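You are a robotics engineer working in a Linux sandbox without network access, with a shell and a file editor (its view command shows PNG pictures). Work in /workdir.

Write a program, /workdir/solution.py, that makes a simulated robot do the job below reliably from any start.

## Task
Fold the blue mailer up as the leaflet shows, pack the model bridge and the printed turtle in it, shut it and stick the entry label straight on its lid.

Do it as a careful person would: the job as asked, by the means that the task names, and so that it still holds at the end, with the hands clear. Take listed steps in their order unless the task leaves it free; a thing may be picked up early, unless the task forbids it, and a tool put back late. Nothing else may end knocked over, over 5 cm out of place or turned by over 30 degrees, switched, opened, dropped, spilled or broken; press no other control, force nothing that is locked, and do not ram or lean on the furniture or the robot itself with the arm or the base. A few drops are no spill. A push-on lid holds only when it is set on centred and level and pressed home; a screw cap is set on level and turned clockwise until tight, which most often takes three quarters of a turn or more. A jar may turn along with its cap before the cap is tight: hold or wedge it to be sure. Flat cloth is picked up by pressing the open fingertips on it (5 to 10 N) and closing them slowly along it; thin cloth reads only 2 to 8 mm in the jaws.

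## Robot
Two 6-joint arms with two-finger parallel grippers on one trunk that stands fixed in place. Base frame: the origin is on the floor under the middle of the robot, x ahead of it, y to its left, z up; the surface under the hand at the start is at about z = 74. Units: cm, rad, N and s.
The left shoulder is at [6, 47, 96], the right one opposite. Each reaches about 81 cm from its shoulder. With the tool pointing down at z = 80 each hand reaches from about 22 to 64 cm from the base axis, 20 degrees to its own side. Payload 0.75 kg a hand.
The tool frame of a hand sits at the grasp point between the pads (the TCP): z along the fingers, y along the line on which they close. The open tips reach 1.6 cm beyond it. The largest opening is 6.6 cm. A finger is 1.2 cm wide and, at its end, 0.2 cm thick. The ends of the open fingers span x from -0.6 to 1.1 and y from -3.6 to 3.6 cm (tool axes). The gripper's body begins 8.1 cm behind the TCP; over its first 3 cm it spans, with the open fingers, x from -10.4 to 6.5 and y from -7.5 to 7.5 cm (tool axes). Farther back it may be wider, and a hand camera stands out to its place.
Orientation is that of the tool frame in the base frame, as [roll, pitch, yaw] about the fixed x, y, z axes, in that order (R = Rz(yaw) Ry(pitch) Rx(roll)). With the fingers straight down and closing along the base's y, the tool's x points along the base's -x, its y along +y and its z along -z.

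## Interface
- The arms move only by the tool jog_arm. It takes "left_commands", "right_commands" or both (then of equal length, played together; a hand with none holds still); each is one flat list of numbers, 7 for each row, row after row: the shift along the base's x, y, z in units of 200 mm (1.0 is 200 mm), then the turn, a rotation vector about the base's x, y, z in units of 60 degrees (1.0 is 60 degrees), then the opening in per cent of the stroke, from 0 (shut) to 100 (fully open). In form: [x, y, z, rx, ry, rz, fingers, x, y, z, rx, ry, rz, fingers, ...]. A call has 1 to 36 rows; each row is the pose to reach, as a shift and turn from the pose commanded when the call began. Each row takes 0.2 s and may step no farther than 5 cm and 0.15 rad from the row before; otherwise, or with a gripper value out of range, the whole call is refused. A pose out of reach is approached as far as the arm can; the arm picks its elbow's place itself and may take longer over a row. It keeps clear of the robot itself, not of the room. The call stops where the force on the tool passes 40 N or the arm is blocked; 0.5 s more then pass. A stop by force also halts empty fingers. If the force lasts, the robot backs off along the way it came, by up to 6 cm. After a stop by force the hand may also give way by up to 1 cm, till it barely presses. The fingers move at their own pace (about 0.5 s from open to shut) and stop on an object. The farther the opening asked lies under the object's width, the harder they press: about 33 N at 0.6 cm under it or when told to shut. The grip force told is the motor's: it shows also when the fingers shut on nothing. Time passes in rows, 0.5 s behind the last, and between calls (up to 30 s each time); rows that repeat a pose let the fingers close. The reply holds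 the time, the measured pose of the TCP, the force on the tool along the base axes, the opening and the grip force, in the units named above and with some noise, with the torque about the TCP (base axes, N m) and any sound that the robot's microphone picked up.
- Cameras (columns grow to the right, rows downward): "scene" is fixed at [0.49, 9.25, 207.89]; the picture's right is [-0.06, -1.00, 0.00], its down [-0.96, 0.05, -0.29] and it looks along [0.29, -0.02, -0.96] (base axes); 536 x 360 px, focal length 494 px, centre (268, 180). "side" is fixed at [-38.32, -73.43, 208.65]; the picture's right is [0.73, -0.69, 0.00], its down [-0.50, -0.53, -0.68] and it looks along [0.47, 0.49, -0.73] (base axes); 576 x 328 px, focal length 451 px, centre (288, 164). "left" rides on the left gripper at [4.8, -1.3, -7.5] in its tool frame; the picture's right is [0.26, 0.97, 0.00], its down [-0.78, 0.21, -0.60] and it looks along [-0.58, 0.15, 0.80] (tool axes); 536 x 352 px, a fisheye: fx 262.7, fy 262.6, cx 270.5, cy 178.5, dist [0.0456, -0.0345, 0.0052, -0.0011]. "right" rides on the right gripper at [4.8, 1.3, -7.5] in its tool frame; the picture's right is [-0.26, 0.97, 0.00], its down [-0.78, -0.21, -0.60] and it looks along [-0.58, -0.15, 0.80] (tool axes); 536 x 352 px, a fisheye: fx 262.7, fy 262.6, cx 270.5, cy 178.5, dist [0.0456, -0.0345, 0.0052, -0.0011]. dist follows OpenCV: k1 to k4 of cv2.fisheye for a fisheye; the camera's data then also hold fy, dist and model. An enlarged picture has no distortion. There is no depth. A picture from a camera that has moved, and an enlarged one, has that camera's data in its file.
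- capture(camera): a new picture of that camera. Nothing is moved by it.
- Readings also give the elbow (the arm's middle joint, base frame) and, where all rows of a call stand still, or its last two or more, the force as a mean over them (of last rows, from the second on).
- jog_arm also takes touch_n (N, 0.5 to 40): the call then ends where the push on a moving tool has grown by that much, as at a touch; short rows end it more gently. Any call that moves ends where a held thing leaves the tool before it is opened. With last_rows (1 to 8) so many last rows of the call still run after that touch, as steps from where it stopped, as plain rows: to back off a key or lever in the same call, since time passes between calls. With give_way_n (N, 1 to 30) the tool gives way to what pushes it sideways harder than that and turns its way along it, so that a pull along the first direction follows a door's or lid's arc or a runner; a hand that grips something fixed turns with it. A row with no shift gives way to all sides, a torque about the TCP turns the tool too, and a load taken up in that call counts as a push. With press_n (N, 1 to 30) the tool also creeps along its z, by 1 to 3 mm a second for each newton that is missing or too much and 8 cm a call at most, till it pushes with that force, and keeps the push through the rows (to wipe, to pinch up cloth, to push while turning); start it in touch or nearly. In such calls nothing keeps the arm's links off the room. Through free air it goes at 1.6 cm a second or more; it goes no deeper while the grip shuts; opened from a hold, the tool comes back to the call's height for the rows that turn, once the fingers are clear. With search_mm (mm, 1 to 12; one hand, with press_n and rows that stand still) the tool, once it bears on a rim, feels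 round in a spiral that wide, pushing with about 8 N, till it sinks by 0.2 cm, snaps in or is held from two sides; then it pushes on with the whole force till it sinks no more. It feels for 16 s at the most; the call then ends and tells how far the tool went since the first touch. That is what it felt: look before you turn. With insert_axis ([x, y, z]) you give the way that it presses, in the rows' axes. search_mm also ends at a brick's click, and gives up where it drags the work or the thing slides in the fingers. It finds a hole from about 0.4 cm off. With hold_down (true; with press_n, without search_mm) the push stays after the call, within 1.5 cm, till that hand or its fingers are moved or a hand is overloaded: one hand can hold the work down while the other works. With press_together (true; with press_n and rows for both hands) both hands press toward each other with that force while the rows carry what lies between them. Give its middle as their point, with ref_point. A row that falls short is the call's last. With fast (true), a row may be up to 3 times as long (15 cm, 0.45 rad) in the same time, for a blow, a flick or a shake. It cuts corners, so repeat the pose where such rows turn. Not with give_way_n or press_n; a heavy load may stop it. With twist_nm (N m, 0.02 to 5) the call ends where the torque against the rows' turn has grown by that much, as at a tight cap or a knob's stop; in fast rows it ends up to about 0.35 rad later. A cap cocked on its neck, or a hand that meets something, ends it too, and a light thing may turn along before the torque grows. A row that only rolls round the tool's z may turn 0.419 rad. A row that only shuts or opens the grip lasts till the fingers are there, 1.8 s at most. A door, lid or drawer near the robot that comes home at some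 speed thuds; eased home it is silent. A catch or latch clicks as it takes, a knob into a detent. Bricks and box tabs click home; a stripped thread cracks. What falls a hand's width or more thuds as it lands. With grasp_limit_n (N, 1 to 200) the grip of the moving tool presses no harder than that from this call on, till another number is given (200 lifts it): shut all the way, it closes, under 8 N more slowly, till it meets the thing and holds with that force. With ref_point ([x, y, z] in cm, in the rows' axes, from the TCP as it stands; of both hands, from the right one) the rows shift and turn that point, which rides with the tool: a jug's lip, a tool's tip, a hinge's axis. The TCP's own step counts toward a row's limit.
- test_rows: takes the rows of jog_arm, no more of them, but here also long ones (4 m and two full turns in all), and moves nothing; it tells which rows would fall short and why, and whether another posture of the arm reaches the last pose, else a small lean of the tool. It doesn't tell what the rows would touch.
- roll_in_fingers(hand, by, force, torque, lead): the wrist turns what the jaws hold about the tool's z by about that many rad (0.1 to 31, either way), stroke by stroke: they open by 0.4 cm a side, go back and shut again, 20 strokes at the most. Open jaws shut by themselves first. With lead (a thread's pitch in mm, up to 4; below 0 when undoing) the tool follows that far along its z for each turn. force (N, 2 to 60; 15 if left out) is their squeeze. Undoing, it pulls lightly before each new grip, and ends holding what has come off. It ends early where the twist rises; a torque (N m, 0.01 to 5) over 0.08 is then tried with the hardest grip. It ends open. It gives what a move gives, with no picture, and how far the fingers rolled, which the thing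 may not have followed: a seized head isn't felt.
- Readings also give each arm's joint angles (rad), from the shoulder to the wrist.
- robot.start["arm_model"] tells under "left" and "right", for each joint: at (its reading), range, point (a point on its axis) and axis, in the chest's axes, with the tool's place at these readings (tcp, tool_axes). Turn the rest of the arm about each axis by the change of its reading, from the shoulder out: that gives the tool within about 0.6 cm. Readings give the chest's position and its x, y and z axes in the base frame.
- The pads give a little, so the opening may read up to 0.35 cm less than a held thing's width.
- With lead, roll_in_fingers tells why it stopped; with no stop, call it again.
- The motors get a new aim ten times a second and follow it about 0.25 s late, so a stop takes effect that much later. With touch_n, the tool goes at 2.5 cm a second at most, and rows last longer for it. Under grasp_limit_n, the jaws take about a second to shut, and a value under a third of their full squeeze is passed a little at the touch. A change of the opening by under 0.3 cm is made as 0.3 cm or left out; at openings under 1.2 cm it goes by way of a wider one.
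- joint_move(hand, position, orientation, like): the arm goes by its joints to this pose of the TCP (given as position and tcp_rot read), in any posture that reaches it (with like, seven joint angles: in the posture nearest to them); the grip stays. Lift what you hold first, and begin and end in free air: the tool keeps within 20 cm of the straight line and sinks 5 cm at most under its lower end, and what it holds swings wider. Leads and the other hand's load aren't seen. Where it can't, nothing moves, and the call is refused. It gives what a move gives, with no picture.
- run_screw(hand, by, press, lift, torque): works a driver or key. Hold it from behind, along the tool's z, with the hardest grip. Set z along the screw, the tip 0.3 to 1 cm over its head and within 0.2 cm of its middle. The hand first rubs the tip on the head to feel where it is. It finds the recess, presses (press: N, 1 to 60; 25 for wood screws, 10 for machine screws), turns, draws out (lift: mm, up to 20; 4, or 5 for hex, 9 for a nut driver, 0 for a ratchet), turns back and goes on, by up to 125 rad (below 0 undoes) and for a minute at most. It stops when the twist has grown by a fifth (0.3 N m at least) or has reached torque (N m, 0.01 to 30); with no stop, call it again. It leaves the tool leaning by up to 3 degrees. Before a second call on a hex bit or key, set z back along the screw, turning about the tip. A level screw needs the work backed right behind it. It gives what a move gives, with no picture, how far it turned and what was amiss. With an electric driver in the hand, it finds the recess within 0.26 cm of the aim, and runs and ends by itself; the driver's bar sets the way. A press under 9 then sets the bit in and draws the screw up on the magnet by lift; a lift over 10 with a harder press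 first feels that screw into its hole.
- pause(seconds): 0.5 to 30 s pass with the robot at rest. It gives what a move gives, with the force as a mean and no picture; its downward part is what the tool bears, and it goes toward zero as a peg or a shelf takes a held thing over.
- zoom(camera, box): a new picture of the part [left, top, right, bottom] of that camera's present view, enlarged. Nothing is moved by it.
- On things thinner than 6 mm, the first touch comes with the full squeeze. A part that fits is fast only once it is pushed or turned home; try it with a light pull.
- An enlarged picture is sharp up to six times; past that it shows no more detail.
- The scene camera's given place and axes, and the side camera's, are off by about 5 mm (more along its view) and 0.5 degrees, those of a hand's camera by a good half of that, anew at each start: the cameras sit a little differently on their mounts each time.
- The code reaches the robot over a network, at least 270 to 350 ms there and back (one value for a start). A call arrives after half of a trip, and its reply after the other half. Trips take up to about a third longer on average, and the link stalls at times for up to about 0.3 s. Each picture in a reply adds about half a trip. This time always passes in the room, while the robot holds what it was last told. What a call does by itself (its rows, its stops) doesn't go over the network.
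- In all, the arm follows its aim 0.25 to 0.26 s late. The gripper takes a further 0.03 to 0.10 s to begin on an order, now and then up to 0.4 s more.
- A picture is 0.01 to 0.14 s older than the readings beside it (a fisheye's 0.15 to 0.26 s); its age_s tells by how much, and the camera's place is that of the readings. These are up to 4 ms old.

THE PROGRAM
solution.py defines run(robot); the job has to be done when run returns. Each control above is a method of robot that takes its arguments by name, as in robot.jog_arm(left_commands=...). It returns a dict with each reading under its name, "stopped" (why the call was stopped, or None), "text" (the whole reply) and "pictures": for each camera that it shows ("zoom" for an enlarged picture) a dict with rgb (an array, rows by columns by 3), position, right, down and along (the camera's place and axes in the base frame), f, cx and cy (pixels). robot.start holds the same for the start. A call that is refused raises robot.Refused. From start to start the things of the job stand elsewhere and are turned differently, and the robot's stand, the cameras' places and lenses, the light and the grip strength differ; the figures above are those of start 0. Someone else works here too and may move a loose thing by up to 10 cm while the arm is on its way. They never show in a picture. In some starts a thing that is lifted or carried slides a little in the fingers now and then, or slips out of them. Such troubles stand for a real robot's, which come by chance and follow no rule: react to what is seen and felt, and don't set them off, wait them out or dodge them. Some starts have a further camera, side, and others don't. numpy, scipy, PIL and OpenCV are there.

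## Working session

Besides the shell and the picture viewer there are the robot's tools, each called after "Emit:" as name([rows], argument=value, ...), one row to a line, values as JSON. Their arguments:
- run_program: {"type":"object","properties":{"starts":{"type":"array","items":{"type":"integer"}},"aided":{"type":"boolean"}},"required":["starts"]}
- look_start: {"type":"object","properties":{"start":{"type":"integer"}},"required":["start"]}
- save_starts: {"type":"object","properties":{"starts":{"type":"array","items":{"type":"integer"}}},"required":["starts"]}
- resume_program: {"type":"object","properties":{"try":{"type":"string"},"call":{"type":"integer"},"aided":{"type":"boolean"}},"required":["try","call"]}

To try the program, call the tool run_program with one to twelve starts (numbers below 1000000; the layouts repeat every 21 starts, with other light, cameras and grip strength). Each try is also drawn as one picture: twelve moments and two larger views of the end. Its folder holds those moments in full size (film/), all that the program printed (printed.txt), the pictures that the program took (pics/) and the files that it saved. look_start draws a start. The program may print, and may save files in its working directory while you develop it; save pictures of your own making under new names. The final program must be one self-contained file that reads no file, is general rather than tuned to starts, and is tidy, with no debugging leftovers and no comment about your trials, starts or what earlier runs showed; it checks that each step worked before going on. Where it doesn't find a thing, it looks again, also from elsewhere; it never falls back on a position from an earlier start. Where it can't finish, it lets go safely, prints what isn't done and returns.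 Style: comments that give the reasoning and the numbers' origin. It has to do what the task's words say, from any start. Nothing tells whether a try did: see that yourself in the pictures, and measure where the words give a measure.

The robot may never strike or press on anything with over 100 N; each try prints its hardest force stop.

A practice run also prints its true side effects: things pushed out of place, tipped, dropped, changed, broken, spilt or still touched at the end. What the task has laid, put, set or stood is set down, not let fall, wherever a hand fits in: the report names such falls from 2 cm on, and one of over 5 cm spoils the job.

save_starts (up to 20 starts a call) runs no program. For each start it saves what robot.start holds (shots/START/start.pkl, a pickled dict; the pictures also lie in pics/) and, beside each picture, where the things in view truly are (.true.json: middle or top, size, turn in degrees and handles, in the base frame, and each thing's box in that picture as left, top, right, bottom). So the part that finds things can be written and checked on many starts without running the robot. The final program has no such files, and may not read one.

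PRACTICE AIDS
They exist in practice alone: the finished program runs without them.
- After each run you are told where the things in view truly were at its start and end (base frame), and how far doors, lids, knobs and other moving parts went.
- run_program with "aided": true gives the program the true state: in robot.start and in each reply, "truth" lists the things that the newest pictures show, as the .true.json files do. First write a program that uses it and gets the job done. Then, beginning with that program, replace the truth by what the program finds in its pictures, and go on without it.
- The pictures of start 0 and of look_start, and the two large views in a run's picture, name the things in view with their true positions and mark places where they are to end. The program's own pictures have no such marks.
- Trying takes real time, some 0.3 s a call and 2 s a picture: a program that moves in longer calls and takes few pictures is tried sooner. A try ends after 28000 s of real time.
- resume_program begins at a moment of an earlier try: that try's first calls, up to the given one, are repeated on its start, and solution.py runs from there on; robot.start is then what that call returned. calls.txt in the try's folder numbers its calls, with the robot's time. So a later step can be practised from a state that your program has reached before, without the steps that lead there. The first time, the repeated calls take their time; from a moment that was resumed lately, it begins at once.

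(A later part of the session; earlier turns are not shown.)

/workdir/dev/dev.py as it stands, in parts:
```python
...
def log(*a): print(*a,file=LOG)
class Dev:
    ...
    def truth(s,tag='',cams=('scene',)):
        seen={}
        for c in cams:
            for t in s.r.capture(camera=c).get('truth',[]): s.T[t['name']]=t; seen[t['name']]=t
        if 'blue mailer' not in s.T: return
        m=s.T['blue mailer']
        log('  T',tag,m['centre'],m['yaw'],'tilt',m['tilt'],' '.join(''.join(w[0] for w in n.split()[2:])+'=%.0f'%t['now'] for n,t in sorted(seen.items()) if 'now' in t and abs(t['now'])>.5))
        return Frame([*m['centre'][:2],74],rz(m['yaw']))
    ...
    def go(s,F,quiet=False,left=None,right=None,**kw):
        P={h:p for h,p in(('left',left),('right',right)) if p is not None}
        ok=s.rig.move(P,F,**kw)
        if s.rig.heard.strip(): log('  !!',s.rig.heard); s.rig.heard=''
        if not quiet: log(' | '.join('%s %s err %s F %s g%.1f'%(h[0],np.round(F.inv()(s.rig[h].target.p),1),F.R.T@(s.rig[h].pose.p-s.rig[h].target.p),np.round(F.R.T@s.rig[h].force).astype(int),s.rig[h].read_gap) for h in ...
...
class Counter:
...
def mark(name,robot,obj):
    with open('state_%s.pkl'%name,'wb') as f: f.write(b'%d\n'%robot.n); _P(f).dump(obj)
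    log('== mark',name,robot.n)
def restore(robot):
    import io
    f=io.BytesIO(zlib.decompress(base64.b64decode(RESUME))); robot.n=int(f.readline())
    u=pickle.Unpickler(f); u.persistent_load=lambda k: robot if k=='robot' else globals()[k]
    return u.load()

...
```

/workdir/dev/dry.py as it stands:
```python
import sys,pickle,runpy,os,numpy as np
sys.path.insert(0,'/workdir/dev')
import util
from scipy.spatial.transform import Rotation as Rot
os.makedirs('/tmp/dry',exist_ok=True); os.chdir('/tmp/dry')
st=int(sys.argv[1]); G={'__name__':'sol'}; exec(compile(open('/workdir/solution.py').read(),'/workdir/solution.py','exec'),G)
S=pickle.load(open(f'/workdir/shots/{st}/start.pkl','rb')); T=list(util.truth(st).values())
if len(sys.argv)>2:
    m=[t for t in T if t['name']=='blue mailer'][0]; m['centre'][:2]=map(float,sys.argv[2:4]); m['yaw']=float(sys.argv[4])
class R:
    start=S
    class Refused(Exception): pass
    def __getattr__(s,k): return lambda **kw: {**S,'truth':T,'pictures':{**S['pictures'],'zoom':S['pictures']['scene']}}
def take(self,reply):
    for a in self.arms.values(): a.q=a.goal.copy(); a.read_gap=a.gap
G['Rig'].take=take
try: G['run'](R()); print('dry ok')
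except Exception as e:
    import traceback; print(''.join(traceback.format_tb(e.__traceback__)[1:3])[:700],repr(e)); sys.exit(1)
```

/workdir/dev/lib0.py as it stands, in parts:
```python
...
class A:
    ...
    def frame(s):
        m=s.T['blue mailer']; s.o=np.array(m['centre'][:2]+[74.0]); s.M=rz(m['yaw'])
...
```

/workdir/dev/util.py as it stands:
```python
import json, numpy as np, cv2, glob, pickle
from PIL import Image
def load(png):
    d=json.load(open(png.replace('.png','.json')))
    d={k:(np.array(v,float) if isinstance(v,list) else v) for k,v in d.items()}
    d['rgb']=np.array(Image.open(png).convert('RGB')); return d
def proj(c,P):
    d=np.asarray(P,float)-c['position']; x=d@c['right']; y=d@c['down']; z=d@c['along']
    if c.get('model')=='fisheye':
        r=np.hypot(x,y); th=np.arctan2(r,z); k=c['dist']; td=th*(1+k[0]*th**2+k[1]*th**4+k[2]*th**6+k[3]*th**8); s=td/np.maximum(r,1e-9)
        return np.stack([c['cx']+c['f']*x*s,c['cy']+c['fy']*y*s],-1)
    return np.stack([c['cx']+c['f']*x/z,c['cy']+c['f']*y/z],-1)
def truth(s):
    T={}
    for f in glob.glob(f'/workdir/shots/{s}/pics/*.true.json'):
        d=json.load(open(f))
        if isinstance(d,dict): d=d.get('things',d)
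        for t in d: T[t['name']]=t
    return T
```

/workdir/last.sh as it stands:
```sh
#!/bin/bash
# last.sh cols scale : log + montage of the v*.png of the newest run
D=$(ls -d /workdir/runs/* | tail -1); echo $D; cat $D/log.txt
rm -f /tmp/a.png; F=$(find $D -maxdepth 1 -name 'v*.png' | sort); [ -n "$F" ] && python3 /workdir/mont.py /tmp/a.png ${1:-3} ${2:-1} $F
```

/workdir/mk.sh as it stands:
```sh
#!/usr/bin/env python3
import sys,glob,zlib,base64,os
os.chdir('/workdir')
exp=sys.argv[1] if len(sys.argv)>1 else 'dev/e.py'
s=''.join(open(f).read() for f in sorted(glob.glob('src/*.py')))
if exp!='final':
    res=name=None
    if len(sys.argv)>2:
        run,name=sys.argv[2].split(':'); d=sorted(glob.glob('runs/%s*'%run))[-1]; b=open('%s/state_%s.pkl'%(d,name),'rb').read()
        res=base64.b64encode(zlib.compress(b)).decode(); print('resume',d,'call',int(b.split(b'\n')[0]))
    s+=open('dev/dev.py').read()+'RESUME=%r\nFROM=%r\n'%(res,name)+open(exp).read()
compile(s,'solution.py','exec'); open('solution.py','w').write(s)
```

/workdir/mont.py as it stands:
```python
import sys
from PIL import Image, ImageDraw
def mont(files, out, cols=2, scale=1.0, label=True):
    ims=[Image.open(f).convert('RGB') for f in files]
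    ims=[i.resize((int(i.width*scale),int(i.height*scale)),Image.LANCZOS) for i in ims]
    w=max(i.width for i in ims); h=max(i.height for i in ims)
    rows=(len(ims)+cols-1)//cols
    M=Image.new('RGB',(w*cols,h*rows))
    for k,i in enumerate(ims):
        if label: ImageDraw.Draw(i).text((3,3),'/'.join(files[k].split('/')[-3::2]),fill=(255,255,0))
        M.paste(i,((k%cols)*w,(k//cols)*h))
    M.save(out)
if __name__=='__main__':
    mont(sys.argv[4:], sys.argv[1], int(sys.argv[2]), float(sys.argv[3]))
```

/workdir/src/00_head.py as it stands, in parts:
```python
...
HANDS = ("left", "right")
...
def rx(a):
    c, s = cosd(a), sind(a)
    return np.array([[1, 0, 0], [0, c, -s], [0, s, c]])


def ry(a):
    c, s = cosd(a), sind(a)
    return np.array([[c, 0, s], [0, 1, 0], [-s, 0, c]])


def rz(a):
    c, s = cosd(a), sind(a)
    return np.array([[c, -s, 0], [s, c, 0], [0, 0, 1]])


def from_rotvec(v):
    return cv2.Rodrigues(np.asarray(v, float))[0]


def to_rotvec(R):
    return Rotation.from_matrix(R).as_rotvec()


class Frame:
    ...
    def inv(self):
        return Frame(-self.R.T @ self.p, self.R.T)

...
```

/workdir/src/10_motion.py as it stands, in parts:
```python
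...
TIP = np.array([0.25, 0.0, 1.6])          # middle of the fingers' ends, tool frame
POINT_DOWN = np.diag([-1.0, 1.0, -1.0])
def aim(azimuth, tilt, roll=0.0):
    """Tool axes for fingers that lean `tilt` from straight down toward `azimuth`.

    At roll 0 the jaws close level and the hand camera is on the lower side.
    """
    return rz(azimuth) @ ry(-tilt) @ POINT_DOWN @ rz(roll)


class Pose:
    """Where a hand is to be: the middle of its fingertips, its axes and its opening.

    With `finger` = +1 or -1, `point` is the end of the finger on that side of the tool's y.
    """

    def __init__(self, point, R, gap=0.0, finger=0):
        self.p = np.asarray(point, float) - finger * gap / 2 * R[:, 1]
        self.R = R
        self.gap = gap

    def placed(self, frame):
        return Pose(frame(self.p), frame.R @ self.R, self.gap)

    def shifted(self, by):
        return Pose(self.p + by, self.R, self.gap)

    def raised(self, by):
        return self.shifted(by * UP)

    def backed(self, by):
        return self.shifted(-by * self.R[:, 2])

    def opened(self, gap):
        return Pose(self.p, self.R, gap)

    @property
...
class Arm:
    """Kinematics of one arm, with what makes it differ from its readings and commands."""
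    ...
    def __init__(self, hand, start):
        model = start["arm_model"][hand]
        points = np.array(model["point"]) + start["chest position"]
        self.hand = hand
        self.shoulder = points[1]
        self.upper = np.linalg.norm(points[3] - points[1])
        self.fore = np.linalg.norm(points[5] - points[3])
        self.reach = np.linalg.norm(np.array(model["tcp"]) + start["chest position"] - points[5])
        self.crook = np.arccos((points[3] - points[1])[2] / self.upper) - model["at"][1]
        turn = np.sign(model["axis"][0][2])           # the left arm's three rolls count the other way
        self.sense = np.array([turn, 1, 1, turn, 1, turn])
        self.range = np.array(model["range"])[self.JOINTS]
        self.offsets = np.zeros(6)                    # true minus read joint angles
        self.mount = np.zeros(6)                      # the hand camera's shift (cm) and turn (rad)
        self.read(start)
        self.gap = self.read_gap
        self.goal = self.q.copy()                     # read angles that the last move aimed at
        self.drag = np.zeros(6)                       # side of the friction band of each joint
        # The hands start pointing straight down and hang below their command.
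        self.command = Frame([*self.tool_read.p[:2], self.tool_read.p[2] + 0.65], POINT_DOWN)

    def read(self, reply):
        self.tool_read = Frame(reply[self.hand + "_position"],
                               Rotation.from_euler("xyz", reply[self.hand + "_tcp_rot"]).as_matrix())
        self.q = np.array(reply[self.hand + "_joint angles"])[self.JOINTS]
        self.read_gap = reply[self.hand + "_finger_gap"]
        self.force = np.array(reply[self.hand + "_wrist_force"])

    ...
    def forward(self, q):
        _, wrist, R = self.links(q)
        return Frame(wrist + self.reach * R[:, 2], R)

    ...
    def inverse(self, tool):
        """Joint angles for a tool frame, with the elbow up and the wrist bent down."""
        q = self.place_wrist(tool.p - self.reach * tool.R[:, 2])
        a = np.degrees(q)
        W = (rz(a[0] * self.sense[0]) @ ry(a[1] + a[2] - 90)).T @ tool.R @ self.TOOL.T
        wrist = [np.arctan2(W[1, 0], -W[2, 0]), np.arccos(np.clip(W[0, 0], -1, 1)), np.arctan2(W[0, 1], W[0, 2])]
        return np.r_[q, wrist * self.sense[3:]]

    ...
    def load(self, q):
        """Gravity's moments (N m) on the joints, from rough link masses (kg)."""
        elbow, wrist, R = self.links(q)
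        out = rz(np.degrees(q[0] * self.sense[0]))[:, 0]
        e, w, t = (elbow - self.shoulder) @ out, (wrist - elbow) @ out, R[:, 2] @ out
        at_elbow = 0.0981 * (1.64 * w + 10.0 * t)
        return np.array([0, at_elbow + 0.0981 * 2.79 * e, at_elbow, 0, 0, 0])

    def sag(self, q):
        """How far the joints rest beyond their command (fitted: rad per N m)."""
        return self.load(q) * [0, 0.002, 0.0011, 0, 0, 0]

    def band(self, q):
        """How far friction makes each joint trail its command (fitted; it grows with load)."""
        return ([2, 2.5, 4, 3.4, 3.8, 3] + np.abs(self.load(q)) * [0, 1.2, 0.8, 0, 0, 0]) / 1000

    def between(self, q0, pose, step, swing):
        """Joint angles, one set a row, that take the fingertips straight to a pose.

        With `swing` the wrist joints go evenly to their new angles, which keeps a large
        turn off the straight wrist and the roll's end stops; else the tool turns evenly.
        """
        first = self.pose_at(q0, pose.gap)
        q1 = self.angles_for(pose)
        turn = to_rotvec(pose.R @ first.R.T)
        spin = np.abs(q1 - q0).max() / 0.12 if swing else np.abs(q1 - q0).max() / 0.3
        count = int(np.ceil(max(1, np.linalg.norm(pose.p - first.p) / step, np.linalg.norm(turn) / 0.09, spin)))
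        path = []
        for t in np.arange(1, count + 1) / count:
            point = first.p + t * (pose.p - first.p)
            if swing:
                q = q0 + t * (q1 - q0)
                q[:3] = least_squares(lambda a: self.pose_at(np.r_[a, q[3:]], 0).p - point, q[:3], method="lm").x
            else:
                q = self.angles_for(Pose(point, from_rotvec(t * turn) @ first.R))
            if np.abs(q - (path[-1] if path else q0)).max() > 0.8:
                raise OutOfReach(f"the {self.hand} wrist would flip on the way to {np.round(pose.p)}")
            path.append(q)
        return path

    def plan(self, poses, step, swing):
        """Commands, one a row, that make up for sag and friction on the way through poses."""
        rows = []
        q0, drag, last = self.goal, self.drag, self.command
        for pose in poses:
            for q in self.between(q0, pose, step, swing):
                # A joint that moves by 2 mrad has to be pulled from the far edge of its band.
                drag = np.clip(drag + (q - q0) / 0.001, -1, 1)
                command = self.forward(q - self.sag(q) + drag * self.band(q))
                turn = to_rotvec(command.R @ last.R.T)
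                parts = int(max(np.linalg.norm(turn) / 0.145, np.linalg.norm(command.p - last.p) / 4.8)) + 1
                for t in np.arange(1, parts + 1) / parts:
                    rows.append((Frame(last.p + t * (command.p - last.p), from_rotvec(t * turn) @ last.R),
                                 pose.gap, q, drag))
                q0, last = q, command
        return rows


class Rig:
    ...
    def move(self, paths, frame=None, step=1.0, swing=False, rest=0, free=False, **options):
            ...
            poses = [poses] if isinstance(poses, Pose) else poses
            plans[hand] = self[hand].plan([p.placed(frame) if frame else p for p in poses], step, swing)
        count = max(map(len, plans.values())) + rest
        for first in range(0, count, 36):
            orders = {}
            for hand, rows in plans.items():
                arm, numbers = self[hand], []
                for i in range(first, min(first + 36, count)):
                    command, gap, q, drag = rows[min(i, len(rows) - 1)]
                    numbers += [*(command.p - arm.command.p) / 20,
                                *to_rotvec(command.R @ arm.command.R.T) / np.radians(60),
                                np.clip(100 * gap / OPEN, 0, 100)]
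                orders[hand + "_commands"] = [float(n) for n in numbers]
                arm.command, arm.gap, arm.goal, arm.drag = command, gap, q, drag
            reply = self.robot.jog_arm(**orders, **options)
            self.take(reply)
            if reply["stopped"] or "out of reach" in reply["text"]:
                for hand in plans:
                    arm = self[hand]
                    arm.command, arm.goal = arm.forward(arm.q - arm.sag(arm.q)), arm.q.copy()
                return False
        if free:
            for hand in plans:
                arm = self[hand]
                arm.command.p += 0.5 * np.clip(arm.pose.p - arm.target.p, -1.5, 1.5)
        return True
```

Emit:
resume_program(try="019_start12", call=41, aided=true)

```text
start 12: the program ran to its end; ended at 216 s after 106 calls; force stops 0; side effects: cp box is still touched; picture: runs/020_start12/film.png
truly, at the start (base frame, cm): blue mailer middle [38.9, 7.0, 74.1], turned -106.0 degrees; model bridge middle [53.2, 34.7, 74.9], turned 105.0 degrees; blue mailer inside top [39.3, 6.9, 74.3], turned -106.0 degrees; printed turtle middle [43.7, 44.1, 74.8], turned 39.0 degrees; entry label middle [61.0, -20.6, 81.5], turned -99.0 degrees; blue mailer left inner wall middle [43.9, 24.3, 74.1], turned to -0.0 degrees (shut 90.0, open 0.0); blue mailer left wall top middle [43.1, 21.3, 74.1], turned to -0.0 degrees (shut 90.0, open 0.0); blue mailer left front ear middle [34.8, 19.1, 74.1], turned to -0.0 degrees (shut 90.0, open 0.0); blue mailer right front ear middle [28.9, -1.0, 74.1], turned to -0.0 degrees (shut 90.0, open 0.0); blue mailer left outer wall middle [42.2, 18.2, 74.1], turned to -0.0 degrees (shut 90.0, open 0.0); blue mailer right outer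 wall middle [35.6, -4.2, 74.1], turned to -0.0 degrees (shut 90.0, open 0.0); blue mailer right wall top middle [34.7, -7.3, 74.1], turned to -0.0 degrees (shut 90.0, open 0.0); blue mailer right inner wall middle [33.9, -10.3, 74.1], turned to -0.0 degrees (shut 90.0, open 0.0); blue mailer front wall middle [31.7, 9.1, 74.1], turned to 0.0 degrees (shut 90.0, open 0.0); blue mailer right back ear middle [43.0, -5.1, 74.1], turned to 0.0 degrees (shut 90.0, open 0.0); blue mailer left back ear middle [48.9, 15.0, 74.1], turned to 0.0 degrees (shut 90.0, open 0.0)
truly, at the end (base frame, cm): blue mailer middle [43.3, 1.3, 74.1], turned -89.0 degrees; model bridge middle [53.2, 34.7, 74.9], turned 105.0 degrees; blue mailer inside top [43.7, 1.4, 74.3], turned -89.0 degrees; printed turtle middle [43.7, 44.1, 74.8], turned 39.0 degrees; entry label middle [61.0, -20.6, 81.5], turned -99.0 degrees; blue mailer back wall middle [50.8, 1.5, 74.1], turned to 0.0 degrees (shut 90.0, open 0.0); blue mailer front wall middle [35.9, 1.2, 74.2], turned to 0.7 degrees (shut 90.0, open 0.0); blue mailer left front ear middle [35.8, 11.7, 74.2], turned to 0.0 degrees (shut 90.0, open 0.0); blue mailer left back ear middle [50.4, 12.0, 74.2], turned to 0.0 degrees (shut 90.0, open 0.0); blue mailer left outer wall middle [43.1, 13.0, 74.2], turned to 0.1 degrees (shut 90.0, open 0.0); blue mailer lid middle [58.2, 1.7, 74.1], turned to 0.0 degrees (shut 90.0, open 0.0); blue mailer left wall top middle [43.0, 16.2, 74.2], turned to -0.0 degrees (shut 90.0, open 0.0); blue mailer right back ear middle [50.9, -9.0, 74.2], turned to 0.0 degrees (shut 90.0, open 0.0); blue mailer left lid wing middle [57.9, 11.4, 74.2], turned to 0.0 degrees (shut 90.0, open 0.0); blue mailer right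 outer wall middle [43.6, -10.4, 74.2], turned to 0.0 degrees (shut 90.0, open 0.0); blue mailer right front ear middle [36.2, -9.3, 74.2], turned to 0.0 degrees (shut 90.0, open 0.0)
truly, parts that move: blue mailer left inner wall turns from 90 (shut) to 0 (open) degrees: -0 at the start, -0 to -0 on the way, 0 at the end; blue mailer left wall top turns from 90 (shut) to 0 (open) degrees: -0 at the start, -0 to -0 on the way, -0 at the end; blue mailer left front ear turns from 90 (shut) to 0 (open) degrees: -0 at the start, -0 to -0 on the way, 0 at the end; blue mailer right front ear turns from 90 (shut) to 0 (open) degrees: -0 at the start, -0 to -0 on the way, 0 at the end; blue mailer left outer wall turns from 90 (shut) to 0 (open) degrees: -0 at the start, -0 to 0.1 on the way, 0.1 at the end; blue mailer right outer wall turns from 90 (shut) to 0 (open) degrees: -0 at the start, -0 to -0 on the way, 0 at the end; blue mailer right wall top turns from 90 (shut) to 0 (open) degrees: -0 at the start, -0 to -0 on the way, -0 at the end; blue mailer right inner wall turns from 90 (shut) to 0 (open) degrees: -0 at the start, -0 to -0 on the way, 0 at the end
```

```bash
cd /workdir && ./last.sh 4 .7
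```

```text
/workdir/runs/020_start12
  T  [41.9, 1.2, 74.1] -89.0 tilt 0 
r [-3.   4.  -1.2] err [-0.71  0.64  1.96] F [ 6 -5 15] g4.1
  T  [42.2, 1.6, 74.1] -89.0 tilt 0 
(10, 0, 1) pen 0.16 z 0.10 a -0.0 F -8 8 | pen 0.26 z 0.36 a 2.3 F -1 -6 | pen 1.08 z 1.04 a 0.9 F 2 -5
  T  [42.3, 1.6, 74.1] -90.0 tilt 0 
(10, 0, 1.5) pen 0.28 z 0.13 a -0.0 F -10 8 | pen 0.30 z 0.29 a 1.3 F -3 -6 | pen 1.56 z 1.03 a 1.2 F -0 -5
  T  [42.6, 1.5, 74.1] -90.0 tilt 0 
(10, 0, 0.6) pen 0.08 z 0.17 a -0.0 F -6 6 | pen 0.33 z 0.70 a 1.4 F 1 -5 | pen 0.62 z 1.03 a 1.4 F 0 -5
  T  [42.6, 1.6, 74.1] -90.0 tilt 0 
(6, 0, 1) pen 0.11 z 0.12 a -0.0 F -9 9 | pen 0.11 z 0.39 a 3.0 F -3 -6 | pen 0.96 z 1.07 a 1.0 F 1 -5
  T  [42.6, 1.6, 74.1] -90.0 tilt 0 
(6, 0, 1.5) pen 0.26 z 0.09 a -0.0 F -12 9 | pen 0.28 z 0.33 a 2.0 F -4 -7 | pen 1.34 z 1.00 a 1.0 F 0 -4
  T  [42.8, 1.5, 74.1] -89.0 tilt 0 
(6, 0, 0.6) pen -0.04 z 0.14 a -0.0 F -6 6 | pen 0.30 z 0.46 a 0.4 F -0 -4 | pen 0.62 z 1.00 a 0.4 F 1 -6
  T  [42.8, 1.5, 74.1] -89.0 tilt 0 
(10, -8, 1.2) pen 0.13 z 0.26 a -0.0 F -10 10 | pen 0.16 z 0.38 a 1.4 F -2 -6 | pen 0.72 z 0.95 a 1.0 F 1 -5
  T  [42.8, 1.5, 74.1] -89.0 tilt 0 
(15, 0, 1.2) pen 0.16 z 0.12 a -0.0 F -9 8 | pen 0.17 z 0.25 a 1.6 F -2 -5 | pen 0.38 z 0.78 a 0.8 F -0 -5
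  T  [42.8, 1.5, 74.1] -89.0 tilt 0 
(10, 0, 2) pen 0.50 z 0.11 a -0.0 F -11 8 | pen 0.63 z 0.35 a 2.2 F -0 -6 | pen 0.64 z 0.69 a 5.4 F -2 -8
```

```bash
cd /workdir
cat > dev/e.py <<'E'
def run(robot):
    robot=Counter(robot); rig=restore(robot); d=Dev(rig); F=d.truth()
    rec=[]; take=rig.take
    def t(reply):
        take(reply)
        for h in HANDS:
            a=rig[h]; rec.append((h,a.inverse(a.command),a.inverse(a.tool_read),a.force,np.array(reply[h+'_torque']),a.load(a.q)))
    rig.take=t
    rng=np.random.default_rng(0)
    RL=aim(0,10,-90); RR=aim(180,20,0)
    d.go(F,left=Pose((-17,0,3),RL,0),right=Pose((17,0,3),RR,0),swing=True,step=2,quiet=True)
    for i in range(40):
        e=lambda: np.r_[rng.uniform(-.8,.8,2),rng.uniform(-1.2,-.2)]
        r=lambda: from_rotvec(rng.uniform(-.03,.03,3))
        d.go(F,left=Pose((-17,0,0)+e(),r()@RL,0),right=Pose((17,0,0)+e(),r()@RR,0),step=.7,rest=3,quiet=True)
    pickle.dump(rec,open('rec.pkl','wb'))
E
./mk.sh dev/e.py 016:placed && python3 dev/dry.py 12 41.4 .4 -89
```

```text
resume runs/016_start12 call 36
dry ok
```

Emit:
resume_program(try="016_start12", call=36)

```text
start 12: the program crashed; ended at 62 s after 2 calls; force stops 0; side effects: none; picture: runs/021_start12/film.png
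truly, at the start (base frame, cm): blue mailer middle [38.9, 7.0, 74.1], turned -106.0 degrees; model bridge middle [53.2, 34.7, 74.9], turned 105.0 degrees; blue mailer inside top [39.3, 6.9, 74.3], turned -106.0 degrees; printed turtle middle [43.7, 44.1, 74.8], turned 39.0 degrees; entry label middle [61.0, -20.6, 81.5], turned -99.0 degrees; blue mailer left inner wall middle [43.9, 24.3, 74.1], turned to -0.0 degrees (shut 90.0, open 0.0); blue mailer left wall top middle [43.1, 21.3, 74.1], turned to -0.0 degrees (shut 90.0, open 0.0); blue mailer left front ear middle [34.8, 19.1, 74.1], turned to -0.0 degrees (shut 90.0, open 0.0); blue mailer right front ear middle [28.9, -1.0, 74.1], turned to -0.0 degrees (shut 90.0, open 0.0); blue mailer left outer wall middle [42.2, 18.2, 74.1], turned to -0.0 degrees (shut 90.0, open 0.0); blue mailer right outer wall middle [35.6, -4.2, 74.1], turned to -0.0 degrees (shut 90.0, open 0.0); blue mailer right wall top middle [34.7, -7.3, 74.1], turned to -0.0 degrees (shut 90.0, open 0.0); blue mailer right inner wall middle [33.9, -10.3, 74.1], turned to -0.0 degrees (shut 90.0, open 0.0); blue mailer front wall middle [31.7, 9.1, 74.1], turned to 0.0 degrees (shut 90.0, open 0.0); blue mailer right back ear middle [43.0, -5.1, 74.1], turned to 0.0 degrees (shut 90.0, open 0.0); blue mailer left back ear middle [48.9, 15.0, 74.1], turned to 0.0 degrees (shut 90.0, open 0.0)
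truly, at the end (base frame, cm): blue mailer middle [41.4, 0.4, 74.2], turned -89.0 degrees; model bridge middle [53.2, 34.7, 74.9], turned 105.0 degrees; blue mailer inside top [41.8, 0.4, 74.3], turned -89.0 degrees; printed turtle middle [43.7, 44.1, 74.8], turned 39.0 degrees; entry label middle [61.0, -20.6, 81.5], turned -99.0 degrees; blue mailer right inner wall middle [41.7, -17.5, 74.2], turned to 0.0 degrees (shut 90.0, open 0.0); blue mailer left inner wall middle [41.0, 18.4, 74.2], turned to 0.0 degrees (shut 90.0, open 0.0); blue mailer left wall top middle [41.1, 15.3, 74.2], turned to -0.0 degrees (shut 90.0, open 0.0); blue mailer right wall top middle [41.6, -14.4, 74.2], turned to -0.0 degrees (shut 90.0, open 0.0); blue mailer left outer wall middle [41.2, 12.1, 74.2], turned to -0.0 degrees (shut 90.0, open 0.0); blue mailer right outer wall middle [41.6, -11.3, 74.2], turned to -0.0 degrees (shut 90.0, open 0.0); blue mailer left front ear middle [33.8, 10.8, 74.2], turned to 0.0 degrees (shut 90.0, open 0.0); blue mailer left back ear middle [48.5, 11.1, 74.2], turned to 0.0 degrees (shut 90.0, open 0.0); blue mailer right front ear middle [34.2, -10.2, 74.2], turned to 0.0 degrees (shut 90.0, open 0.0); blue mailer right back ear middle [48.9, -9.9, 74.2], turned to 0.0 degrees (shut 90.0, open 0.0); blue mailer left lid wing middle [56.0, 10.5, 74.2], turned to 0.0 degrees (shut 90.0, open 0.0)
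truly, parts that move: blue mailer left inner wall turns from 90 (shut) to 0 (open) degrees: -0 at the start, -0 to -0 on the way, 0 at the end; blue mailer left wall top turns from 90 (shut) to 0 (open) degrees: -0 at the start, -0 to -0 on the way, -0 at the end; blue mailer left front ear turns from 90 (shut) to 0 (open) degrees: -0 at the start, -0 to -0 on the way, 0 at the end; blue mailer right front ear turns from 90 (shut) to 0 (open) degrees: -0 at the start, -0 to -0 on the way, 0 at the end; blue mailer left outer wall turns from 90 (shut) to 0 (open) degrees: -0 at the start, -0 to -0 on the way, -0 at the end; blue mailer right outer wall turns from 90 (shut) to 0 (open) degrees: -0 at the start, -0 to -0 on the way, -0 at the end; blue mailer right wall top turns from 90 (shut) to 0 (open) degrees: -0 at the start, -0 to -0 on the way, -0 at the end; blue mailer right inner wall turns from 90 (shut) to 0 (open) degrees: -0 at the start, -0 to -0 on the way, 0 at the end
Traceback (most recent call last):
  File "solution.py", line 401, in run
    d.go(F,left=Pose((-17,0,3),RL,0),right=Pose((17,0,3),RR,0),swing=True,step=2,quiet=True)
    ~~~~^^^^^^^^^^^^^^^^^^^^^^^^^^^^^^^^^^^^^^^^^^^^^^^^^^^^^^^^^^^^^^^^^^^^^^^^^^^^^^^^^^^^
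  File "solution.py", line 354, in go
    ok=s.rig.move(P,F,**kw)
  File "solution.py", line 301, in move
    plans[hand] = self[hand].plan([p.placed(frame) if frame else p for p in poses], step, swing)
                  ~~~~~~~~~~~~~~~^^^^^^^^^^^^^^^^^^^^^^^^^^^^^^^^^^^^^^^^^^^^^^^^^^^^^^^^^^^^^^^
  File "solution.py", line 262, in plan
    for q in self.between(q0, pose, step, swing):
             ~~~~~~~~~~~~^^^^^^^^^^^^^^^^^^^^^^^
  File "solution.py", line 240, in between
    q1 = self.angles_for(pose)
  File "solution.py", line 197, in angles_for
    q = self.inverse(pose.tool) - self.offsets
        ~~~~~~~~~~~~^^^^^^^^^^^
  File "solution.py", line 189, in inverse
    q = self.place_wrist(tool.p - self.reach * tool.R[:, 2])
  File "solution.py", line 181, in place_wrist
    raise OutOfReach(f"the {self.hand} arm does not reach {np.round(wrist)}")
<run_path>.OutOfReach: the left arm does not reach [-21.   0.  24.]
```

```bash
cd /workdir && ./last.sh; cat > dev/stiff.py <<'E'
import pickle,glob,numpy as np
exec(open('/workdir/src/00_head.py').read()+open('/workdir/src/10_motion.py').read())
np.set_printoptions(suppress=True,precision=2,linewidth=200)
rec=pickle.load(open(sorted(glob.glob('/workdir/runs/*/rec.pkl'))[-1],'rb')); S=pickle.load(open('/workdir/shots/12/start.pkl','rb'))
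for h in HANDS:
    a=Arm(h,S); E=[];T=[];G=[]
    for hh,qc,q,f,m,g in rec:
        if hh!=h: continue
        t0=a.forward(q); J=np.array([np.r_[(a.forward(q+d).p-t0.p)/100,to_rotvec(a.forward(q+d).R@t0.R.T)]/1e-4 for d in np.eye(6)*1e-4])
        E.append(qc-q); T.append(-J@np.r_[f,m]); G.append(g)
    E,T,G=map(np.array,(E,T,G))
    for j in range(6):
        A=np.c_[E[1:,j],np.ones(len(E)-1)]; x=np.linalg.lstsq(A,T[1:,j],rcond=None)[0]
        print(h,j,'k,c',x,'resid',np.std(A@x-T[1:,j]).round(3),'range',T[:,j].min().round(2),T[:,j].max().round(2),'g',G[:,j].mean().round(1))
E
python3 dev/stiff.py
```

```text
/workdir/runs/021_start12Traceback (most recent call last):
  File "/workdir/dev/stiff.py", line 4, in <module>
    rec=pickle.load(open(sorted(glob.glob('/workdir/runs/*/rec.pkl'))[-1],'rb')); S=pickle.load(open('/workdir/shots/12/start.pkl','rb'))
                         ~~~~~~~~~~~~~~~~~~~~~~~~~~~~~~~~~~~~~~~~~~~~^^^^
IndexError: list index out of range
```

Emit:
resume_program(try="016_start12", call=36, aided=true)

```text
start 12: the program ran to its end; ended at 142 s after 43 calls; force stops 0; side effects: cp box right inner is still touched; cp box left inner is still touched; picture: runs/022_start12/film.png
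truly, at the start (base frame, cm): blue mailer middle [38.9, 7.0, 74.1], turned -106.0 degrees; model bridge middle [53.2, 34.7, 74.9], turned 105.0 degrees; blue mailer inside top [39.3, 6.9, 74.3], turned -106.0 degrees; printed turtle middle [43.7, 44.1, 74.8], turned 39.0 degrees; entry label middle [61.0, -20.6, 81.5], turned -99.0 degrees; blue mailer left inner wall middle [43.9, 24.3, 74.1], turned to -0.0 degrees (shut 90.0, open 0.0); blue mailer left wall top middle [43.1, 21.3, 74.1], turned to -0.0 degrees (shut 90.0, open 0.0); blue mailer left front ear middle [34.8, 19.1, 74.1], turned to -0.0 degrees (shut 90.0, open 0.0); blue mailer right front ear middle [28.9, -1.0, 74.1], turned to -0.0 degrees (shut 90.0, open 0.0); blue mailer left outer wall middle [42.2, 18.2, 74.1], turned to -0.0 degrees (shut 90.0, open 0.0); blue mailer right outer wall middle [35.6, -4.2, 74.1], turned to -0.0 degrees (shut 90.0, open 0.0); blue mailer right wall top middle [34.7, -7.3, 74.1], turned to -0.0 degrees (shut 90.0, open 0.0); blue mailer right inner wall middle [33.9, -10.3, 74.1], turned to -0.0 degrees (shut 90.0, open 0.0); blue mailer front wall middle [31.7, 9.1, 74.1], turned to 0.0 degrees (shut 90.0, open 0.0); blue mailer right back ear middle [43.0, -5.1, 74.1], turned to 0.0 degrees (shut 90.0, open 0.0); blue mailer left back ear middle [48.9, 15.0, 74.1], turned to 0.0 degrees (shut 90.0, open 0.0)
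truly, at the end (base frame, cm): blue mailer middle [44.7, 0.5, 74.2], turned -90.0 degrees; model bridge middle [53.2, 34.7, 74.9], turned 105.0 degrees; blue mailer inside top [45.1, 0.5, 74.3], turned -90.0 degrees; printed turtle middle [43.7, 44.1, 74.8], turned 39.0 degrees; entry label middle [61.0, -20.6, 81.5], turned -99.0 degrees; blue mailer right inner wall middle [44.6, -17.5, 74.1], turned to 0.2 degrees (shut 90.0, open 0.0); blue mailer left inner wall middle [44.8, 18.5, 74.1], turned to 0.4 degrees (shut 90.0, open 0.0); blue mailer right wall top middle [44.6, -14.4, 74.1], turned to -0.1 degrees (shut 90.0, open 0.0); blue mailer left wall top middle [44.8, 15.4, 74.1], turned to -0.4 degrees (shut 90.0, open 0.0); blue mailer left outer wall middle [44.8, 12.2, 74.2], turned to -0.0 degrees (shut 90.0, open 0.0); blue mailer right outer wall middle [44.7, -11.2, 74.2], turned to -0.0 degrees (shut 90.0, open 0.0); blue mailer left front ear middle [37.4, 11.0, 74.2], turned to 0.0 degrees (shut 90.0, open 0.0); blue mailer right front ear middle [37.3, -9.9, 74.2], turned to 0.0 degrees (shut 90.0, open 0.0); blue mailer right back ear middle [52.0, -10.0, 74.2], turned to 0.0 degrees (shut 90.0, open 0.0); blue mailer left back ear middle [52.1, 11.0, 74.2], turned to 0.0 degrees (shut 90.0, open 0.0); blue mailer front wall middle [37.2, 0.6, 74.2], turned to 0.0 degrees (shut 90.0, open 0.0)
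truly, parts that move: blue mailer left inner wall turns from 90 (shut) to 0 (open) degrees: -0 at the start, -0 to 0.4 on the way, 0.4 at the end; blue mailer left wall top turns from 90 (shut) to 0 (open) degrees: -0 at the start, -0.4 to -0 on the way, -0.4 at the end; blue mailer left front ear turns from 90 (shut) to 0 (open) degrees: -0 at the start, -0 to -0 on the way, 0 at the end; blue mailer right front ear turns from 90 (shut) to 0 (open) degrees: -0 at the start, -0 to -0 on the way, 0 at the end; blue mailer left outer wall turns from 90 (shut) to 0 (open) degrees: -0 at the start, -0 to -0 on the way, -0 at the end; blue mailer right outer wall turns from 90 (shut) to 0 (open) degrees: -0 at the start, -0 to -0 on the way, -0 at the end; blue mailer right wall top turns from 90 (shut) to 0 (open) degrees: -0 at the start, -0.2 to -0 on the way, -0.1 at the end; blue mailer right inner wall turns from 90 (shut) to 0 (open) degrees: -0 at the start, -0 to 0.2 on the way, 0.2 at the end
```

```bash
cd /workdir && ./last.sh; python3 dev/stiff.py
```

```text
/workdir/runs/022_start12
  T  [41.4, 0.4, 74.2] -89.0 tilt 0 
left 0 k,c [64.95  0.08] resid 0.34 range -2.03 1.4 g 0.0
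left 1 k,c [148.81   4.32] resid 1.519 range -1.23 11.45 g 9.8
left 2 k,c [227.9   1.7] resid 0.754 range -2.19 4.58 g 3.6
left 3 k,c [29.82 -0.2 ] resid 0.202 range -1.19 0.21 g 0.0
left 4 k,c [79.73 -0.54] resid 1.445 range -3.62 1.81 g 0.0
left 5 k,c [2.6 0. ] resid 0.059 range -0.17 0.11 g 0.0
right 0 k,c [60.55  0.07] resid 0.342 range -0.64 2.33 g 0.0
right 1 k,c [183.17   5.12] resid 1.283 range -0.89 11.35 g 9.7
right 2 k,c [223.94   0.01] resid 0.703 range -1.96 4.79 g 3.5
right 3 k,c [24.1  -0.07] resid 0.292 range -0.76 0.36 g 0.0
right 4 k,c [131.12   1.44] resid 1.115 range -3.08 1.76 g 0.0
right 5 k,c [ 2.42 -0.04] resid 0.061 range -0.17 0.09 g 0.0
```

```bash
cd /workdir && cat >> dev/stiff.py <<'E'
    if h=='left':
        for e,t,r in list(zip(E,T,[r for r in rec if r[0]==h]))[:22]: print((e*1000).round(0).astype(int),t.round(1),r[3],r[4])
E
python3 dev/stiff.py | sed -n 7,28p; python3 - <<'E'
import pickle
S=pickle.load(open('/workdir/shots/12/start.pkl','rb')); print(S.keys()); print(S['text'][:1500])
E
```

```text
[ -4  -3 -12  -1   4   2] [-0.3  0.1 -1.1 -0.  -0.8 -0. ] [-3.   1.8  2. ] [ 0.07  0.16 -0.01]
[  3  30 -14   7 -16   1] [ 0.4  9.3 -1.   0.1 -3.6  0.1] [-13.3  12.7  29. ] [ 0.2   0.35 -0.14]
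[ 13 -16   6   4  -2  -8] [ 1.   2.9  3.2 -0.   1.1 -0.1] [ 6.  -2.2  4.2] [0.09 0.22 0.03]
[ -3 -20   3  -2  -8   0] [-0.1  1.8  1.7 -0.2  0.3 -0. ] [ 2.3 -2.1  3.2] [ 0.07  0.33 -0.01]
[-13  12 -16   0   1  -2] [-1.2  3.7 -1.3 -0.3 -1.9 -0. ] [-9.9  4.9 12.6] [-0.02 -0.1   0.02]
[-21  12   3 -14  12  -9] [-2.   6.1  3.8 -1.2  0.5 -0.2] [-1.3 -5.1 12.1] [-0.24  0.    0.18]
[ 5 -3  7  3 -2  7] [ 0.6  4.8  4.  -0.1  1.   0.1] [ 5.2 -2.2  8.6] [ 0.09  0.26 -0.16]
[-12  18 -10  -4  -3  10] [-0.8  6.  -0.7 -0.3 -2.2  0. ] [-10.7   6.6  18.2] [-0.11  0.02 -0.03]
[ -5 -17   9  11  -3 -15] [ 0.1  3.4  3.5 -0.2  1.1 -0. ] [ 5.  -3.7  5.2] [ 0.12  0.23 -0.03]
[-14   9 -10 -10  13  -9] [-1.2  4.1  0.6 -0.6 -0.7 -0.1] [-5.7  1.  10.7] [-0.19 -0.07  0.09]
[-12  10   0  -6  10   4] [-1.   4.7  1.7 -0.4 -0.2  0. ] [-3.3 -0.1 10.7] [-0.12 -0.18  0.  ]
[  4 -22   9   9  -5  -4] [ 0.6  2.1  3.8 -0.1  1.7  0. ] [ 8.1 -4.7  0.9] [ 0.06  0.19 -0.04]
[ 14  25 -12   1  -8  16] [ 0.6  8.3 -1.6  0.1 -3.4  0.1] [-14.   13.4  26.2] [-0.06  0.11 -0.07]
[ -5   0   3  11 -16  -5] [ 0.1  6.   1.6 -0.1 -0.9  0.1] [-3.   3.1 15.5] [ 0.15  0.36 -0.13]
[ -1 -11  -9   8   1  -7] [ 0.  -1.2 -2.2  0.2 -0.9 -0. ] [-4.1  3.5 -0.7] [-0.04 -0.17  0.04]
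[ -2  -2   7   0 -11  -3] [ 0.5  5.6  2.1 -0.2 -0.4 -0.1] [-0.9  2.2 13.6] [ 0.08  0.41 -0.01]
[ 4 21 -1  2  0  4] [ 0.1  7.5  0.8 -0.2 -1.5  0. ] [-7.8  6.8 20.3] [-0.14 -0.01 -0.01]
[ -7 -20   6   7   5 -14] [ 0.2  1.3  3.2 -0.1  1.4  0. ] [ 6.8 -5.  -0.4] [ 0.12  0.19 -0.08]
[-11  12 -18  -7   2   2] [-1.   3.1 -2.2 -0.3 -2.2 -0.1] [-11.    6.3  11.9] [-0.14 -0.08  0.08]
[  5 -18   2  -2 -10   5] [ 0.5  2.6  2.  -0.1  0.4 -0.1] [ 2.6 -0.9  5. ] [0.06 0.25 0.02]
[  2 -15   4   5  -2   4] [ 0.1  2.9  3.2 -0.2  1.   0. ] [ 4.8 -3.5  4.3] [ 0.13  0.2  -0.08]
[-20  10  -7  -8  -2  -8] [-1.3  4.5 -0.4 -0.6 -1.5 -0.1] [-8.7  3.1 13.3] [-0.16  0.01  0.14]
dict_keys(['stopped', 'text', 'clock', 'left_position', 'left_tcp_rot', 'left_wrist_force', 'left_torque', 'left_finger_gap', 'left_grasp_force', 'left_joint angles', 'left_elbow', 'right_position', 'right_tcp_rot', 'right_wrist_force', 'right_torque', 'right_finger_gap', 'right_grasp_force', 'right_joint angles', 'right_elbow', 'chest position', 'chest axes', 'pictures', 'arm_model'])
clock: 0.0
left_position: [37.12, 32.28, 100.45]
left_tcp_rot: [3.136, -0.01, 3.138]
left_wrist_force: [0.0, 0.6, 1.0]
left_torque: [0.01, 0.04, 0.0]
left_finger_gap: 6.6
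left_grasp_force: 0.1
left_joint angles: [0.443, -0.024, 0.0, 1.785, 0.0, 1.393, 0.44]
left_elbow: [10.71, 44.8, 126.1]
right_position: [28.64, -2.65, 104.06]
right_tcp_rot: [-3.127, -0.007, -3.137]
right_wrist_force: [-0.3, -1.2, 0.0]
right_torque: [0.06, 0.0, -0.01]
right_finger_gap: 6.6
right_grasp_force: 0.0
right_joint angles: [1.1, 0.543, 0.0, 0.845, 0.0, 1.77, 1.093]
right_elbow: [15.43, -28.61, 118.6]
chest position: [0.02, 0.01, 95.99]
chest axes: [[1.0, 0.0, 0.0], [0.0, 1.0, 0.0], [0.0, 0.0, 1.0]]
```

```bash
cd /workdir && head -n -2 dev/stiff.py > /tmp/s.py && cat >> /tmp/s.py <<'E'
    A=np.c_[E[1:],np.ones(len(E)-1)]; x=np.linalg.lstsq(A,T[1:],rcond=None)[0]; print(x.T.round(0)); print(np.std(A@x-T[1:],0))
E
python3 /tmp/s.py | grep -v k,c
```

```text
[[ 50.  -9.   9.  25.  -9.  12.   0.]
 [ 33. 180. 145. -16. -61.  -1.   4.]
 [  3.   9. 244. -19.  46.  10.   2.]
 [ 13.  -6. -17.  22.  -2.   8.  -0.]
 [ -6. -44. 106.  -4.  58.  10.  -0.]
 [ -2.   1.   1.  11.   2.   5.  -0.]]
[0.24 0.59 0.63 0.08 0.27 0.03]
[[ 65.   6.  30.  13.  13.  -1.   0.]
 [ 21. 204. 148. -48. -37.   3.   3.]
 [ -2.  33. 243.  15.  70.  45.   1.]
 [ 13.  -6. -30.  13.  -6.   1.  -0.]
 [  5. -35.  95.  28.  65.  23.  -0.]
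 [ -2.  -0.   2.   8.   1.   5.   0.]]
[0.27 0.51 0.52 0.08 0.26 0.03]
```

```bash
cd /workdir && cat > /tmp/s.py <<'E'
import pickle,glob,numpy as np
exec(open('/workdir/src/00_head.py').read()+open('/workdir/src/10_motion.py').read())
np.set_printoptions(suppress=True,precision=2,linewidth=200)
rec=pickle.load(open(sorted(glob.glob('/workdir/runs/*/rec.pkl'))[-1],'rb')); S=pickle.load(open('/workdir/shots/12/start.pkl','rb'))
for h in HANDS:
    a=Arm(h,S); E=[];F=[];Eq=[]
    for hh,qc,q,f,m,g in rec[2:]:
        if hh!=h: continue
        t0=a.forward(q); c=a.forward(qc); W=rz(np.degrees(q[0]*a.sense[0]))
        J=np.array([np.r_[(a.forward(q+d)(TIP)-t0(TIP))/100]/1e-4 for d in np.eye(6)*1e-4])@W
        E.append(np.r_[W.T@(c(TIP)-t0(TIP))*10,W.T@to_rotvec(c.R@t0.R.T)*1000]); F.append(-W.T@f); Eq.append((qc-q)*1000)
    E,F,Eq=map(np.array,(E,F,Eq)); A=np.c_[F,np.ones(len(F))]
    x=np.linalg.lstsq(A,E,rcond=None)[0]; print('mm,mrad per N (radial,tang,z)\n',x.T, np.std(A@x-E,0))
    x=np.linalg.lstsq(A,Eq,rcond=None)[0]; print('joint mrad per N | J\n',np.c_[x.T,J], np.std(A@x-Eq,0))
    A=np.c_[E,np.ones(len(F))]; x=np.linalg.lstsq(A,F,rcond=None)[0]; print('N per mm\n',x.T, np.std(A@x-F,0))
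    for k in ([62,265,227,27,37,10],): print(np.linalg.inv(J.T@np.diag(1/np.array(k))@J*1000))
E
python3 /tmp/s.py
```

```text
mm,mrad per N (radial,tang,z)
 [[  0.5   -0.66   0.55   5.37]
 [  0.11   2.7    0.04   1.27]
 [  0.14  -0.98   0.87   8.94]
 [ -0.06   1.67  -0.21  -2.33]
 [ -0.85   3.75  -1.81 -19.16]
 [  0.51   1.47   0.21   3.11]] [2.01 2.04 1.77 2.93 8.84 6.57]
joint mrad per N | J
 [[ -0.26  -5.2   -0.18  -3.83  -0.04  -0.47   0.  ]
 [  0.42   2.17  -1.51 -16.29  -0.22  -0.    -0.47]
 [ -1.43  -0.49  -0.73  -5.72  -0.42  -0.    -0.23]
 [  0.02  -2.62   0.2    3.02   0.03  -0.14   0.03]
 [  0.12   2.32   0.44   3.27  -0.21  -0.04  -0.01]
 [  0.26  -1.58  -0.04  -2.36   0.    -0.     0.  ]] [4.23 3.83 2.78 4.63 6.29 6.68]
N per mm
 [[  2.84  -0.09  -1.18  -0.07   0.34  -0.09   1.51]
 [  0.06   0.31   0.1    0.02   0.06  -0.04  -0.22]
 [ -0.11   0.26   1.73  -0.05   0.28  -0.03 -10.31]] [1.71 0.54 1.32]
[[ 0.7  -0.08 -0.59]
 [-0.08  0.24  0.09]
 [-0.59  0.09  1.41]]
mm,mrad per N (radial,tang,z)
 [[  0.54  -0.2    0.51   4.41]
 [  0.04   3.14   0.34   0.64]
 [  0.18   0.25   0.83   7.93]
 [  0.21   1.02   0.56  -3.18]
 [ -1.01  -0.41  -1.44 -19.64]
 [ -0.06   5.18   0.17  -5.78]] [1.29 2.02 1.29 3.   5.4  5.37]
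joint mrad per N | J
 [[ -0.02   6.35   0.51   3.46  -0.06   0.48   0.  ]
 [  0.42  -0.24  -1.28 -17.47  -0.21   0.    -0.48]
 [ -1.53  -0.31  -0.95   0.55  -0.42   0.    -0.25]
 [  0.2    1.07   0.17  -4.12   0.04   0.12   0.04]
 [  0.16   0.11   0.77  -6.78  -0.2    0.08  -0.01]
 [ -0.04   0.54   0.54  10.55  -0.     0.     0.  ]] [4.23 3.19 2.8  5.61 5.18 5.34]
N per mm
 [[ 2.48 -0.03 -1.26 -0.06  0.18  0.22  3.21]
 [-0.02  0.32 -0.2  -0.02 -0.05 -0.02  0.4 ]
 [-0.48 -0.31  1.51  0.27  0.07  0.04 -7.51]] [1.55 0.58 1.26]
[[ 0.83  0.16 -0.69]
 [ 0.16  0.26 -0.17]
 [-0.69 -0.17  1.41]]
```

```bash
cd /workdir
python3 - <<'E'
s=open('src/10_motion.py').read()
s=s.replace('''    With `finger` = +1 or -1, `point` is the end of the finger on that side of the tool's y.
    """

    def __init__(self, point, R, gap=0.0, finger=0):
        self.p = np.asarray(point, float) - finger * gap / 2 * R[:, 1]
        self.R = R
        self.gap = gap

    def placed(self, frame):
        return Pose(frame(self.p), frame.R @ self.R, self.gap)
''','''    With `finger` = +1 or -1, `point` is the end of the finger on that side of the tool's y.
    `force` is what the fingertips are to exert there.
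    """

    def __init__(self, point, R, gap=0.0, finger=0, force=(0, 0, 0)):
        self.p = np.asarray(point, float) - finger * gap / 2 * R[:, 1]
        self.R = R
        self.gap = gap
        self.force = np.asarray(force, float)

    def placed(self, frame):
        return Pose(frame(self.p), frame.R @ self.R, self.gap, force=frame.R @ self.force)

    def pushing(self, force):
        return Pose(self.p, self.R, self.gap, force=force)
''')
s=s.replace('''        self.drag = np.zeros(6) ''','''        self.push = np.zeros(3)                       # and the force that it was to exert
        self.drag = np.zeros(6) ''')
s=s.replace('''    def between(self''','''    def give(self, q, force):
        """How far each joint's command has to lead for the fingertips to exert a force.

        The waist is by far the softest joint, so a plain push beyond a surface would
        come out askew. Measured: 3 mm/N across the arm, 0.5 along it and 0.85 downward.
        """
        if not force.any():
            return np.zeros(6)
        here = self.forward(q)(TIP)
        levers = np.array([self.forward(q + d)(TIP) - here for d in 1e-4 * np.eye(6)]) / 1e-2
        return levers @ force * [0.0125, 0.0029, 0.0033, 0.016, 0.003, 0]

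    def between(self''')
s=s.replace("def between(self, q0, pose, step, swing):","def between(self, q0, pose, step, swing, least=1):")
s=s.replace("max(1, np.linalg.norm(pose.p - first.p) / step","max(1, least, np.linalg.norm(pose.p - first.p) / step")
s=s.replace('''        q0, drag, last = self.goal, self.drag, self.command
        for pose in poses:
            for q in self.between(q0, pose, step, swing):
''','''        q0, drag, last, before = self.goal, self.drag, self.command, self.push
        for pose in poses:
            path = self.between(q0, pose, step, swing, np.linalg.norm(pose.force - before) / 5)
            for i, q in enumerate(path, 1):
                push = before + (pose.force - before) * i / len(path)
''')
s=s.replace("drag * self.band(q))","drag * self.band(q) + self.give(q, push))")
s=s.replace("pose.gap, q, drag))\n                q0, last = q, command\n","pose.gap, q, drag, push))\n                q0, last = q, command\n            before = pose.force\n")
s=s.replace("command, gap, q, drag = rows","command, gap, q, drag, push = rows")
s=s.replace("arm.command, arm.gap, arm.goal, arm.drag = command, gap, q, drag","arm.command, arm.gap, arm.goal, arm.drag, arm.push = command, gap, q, drag, push")
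s=s.replace("arm.command, arm.goal = arm.forward(arm.q - arm.sag(arm.q)), arm.q.copy()","arm.command, arm.goal = arm.forward(arm.q - arm.sag(arm.q)), arm.q.copy()\n                    arm.push = np.zeros(3)")
open('src/10_motion.py','w').write(s)
E
cat > dev/e.py <<'E'
def lean(inward,back,side):
    """closing axis along `inward` (azimuth), fingers leaning `back` toward inward and `side` to the left of it"""
    return rz(inward)@ry(-back)@rx(side)@POINT_DOWN
def run(robot):
    robot=Counter(robot); rig=restore(robot); d=Dev(rig); F=d.truth()
    for h in HANDS: rig[h].push=np.zeros(3)
    L=lambda v,z: Pose((-5,v,z),R,g,-np.sign(R[1,1]))
    R=lean(90,10,0)@rz(90); g=3
    RR=aim(180,40,0); H=lambda z: Pose((-3,4,z),RR,4)
    d.go(F,left=L(-11,8),right=H(8),swing=True,step=3,free=True,rest=1,quiet=True)
    d.go(F,right=H(1.5),step=2,free=True,rest=1,quiet=True)
    d.go(F,right=[H(.7),H(.7).pushing((0,0,-22))],step=.4)
    mark('held',robot,rig)
    for tilt,side,N,g in ((10,0,5,3),(10,0,8,3),(10,0,11,3),(25,0,8,2),(25,0,5,2),(15,-10,8,3),(6,0,8,4.5)):
        R=lean(90,tilt,side)@rz(90)
        d.go(F,left=[L(-9.8,1.5),L(-9.8,.2),L(-9.8,1.5)],step=.5,quiet=True)
        d.go(F,left=L(-11,1.5),step=1,free=True,rest=1,quiet=True)
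        F=d.truth()
        d.go(F,left=[L(-11,0.1),L(-10.35,0.1)],step=.4,quiet=True)
        rows=[]
        for z,up in ((0.1,-1),(.5,2),(.85,3)):
            d.go(F,left=L(-10.35,z).pushing((0,N,up)),step=.3,quiet=True)
            a=rig['left']; p=a.pose; t=F.inv()(p.p-np.sign(R[1,1])*p.gap/2*p.R[:,1])
            T={t['name']:t for t in robot.capture(camera='left')['truth']}
            f=F.R.T@a.force
            rows.append('u %.2f pen %.2f z %.2f a %.1f F %.0f %.0f %.0f'%(t[0]+5,t[1]+10.35,t[2],T['blue mailer front wall']['now'],*f))
        log((tilt,side,N),' | '.join(rows))
        d.go(F,left=[L(-10.35,.85),L(-11.5,1.5)],step=.5,quiet=True)
E
./mk.sh dev/e.py 016:placed && python3 dev/dry.py 12 41.4 .4 -89
```

```text
resume runs/016_start12 call 36
dry ok
```

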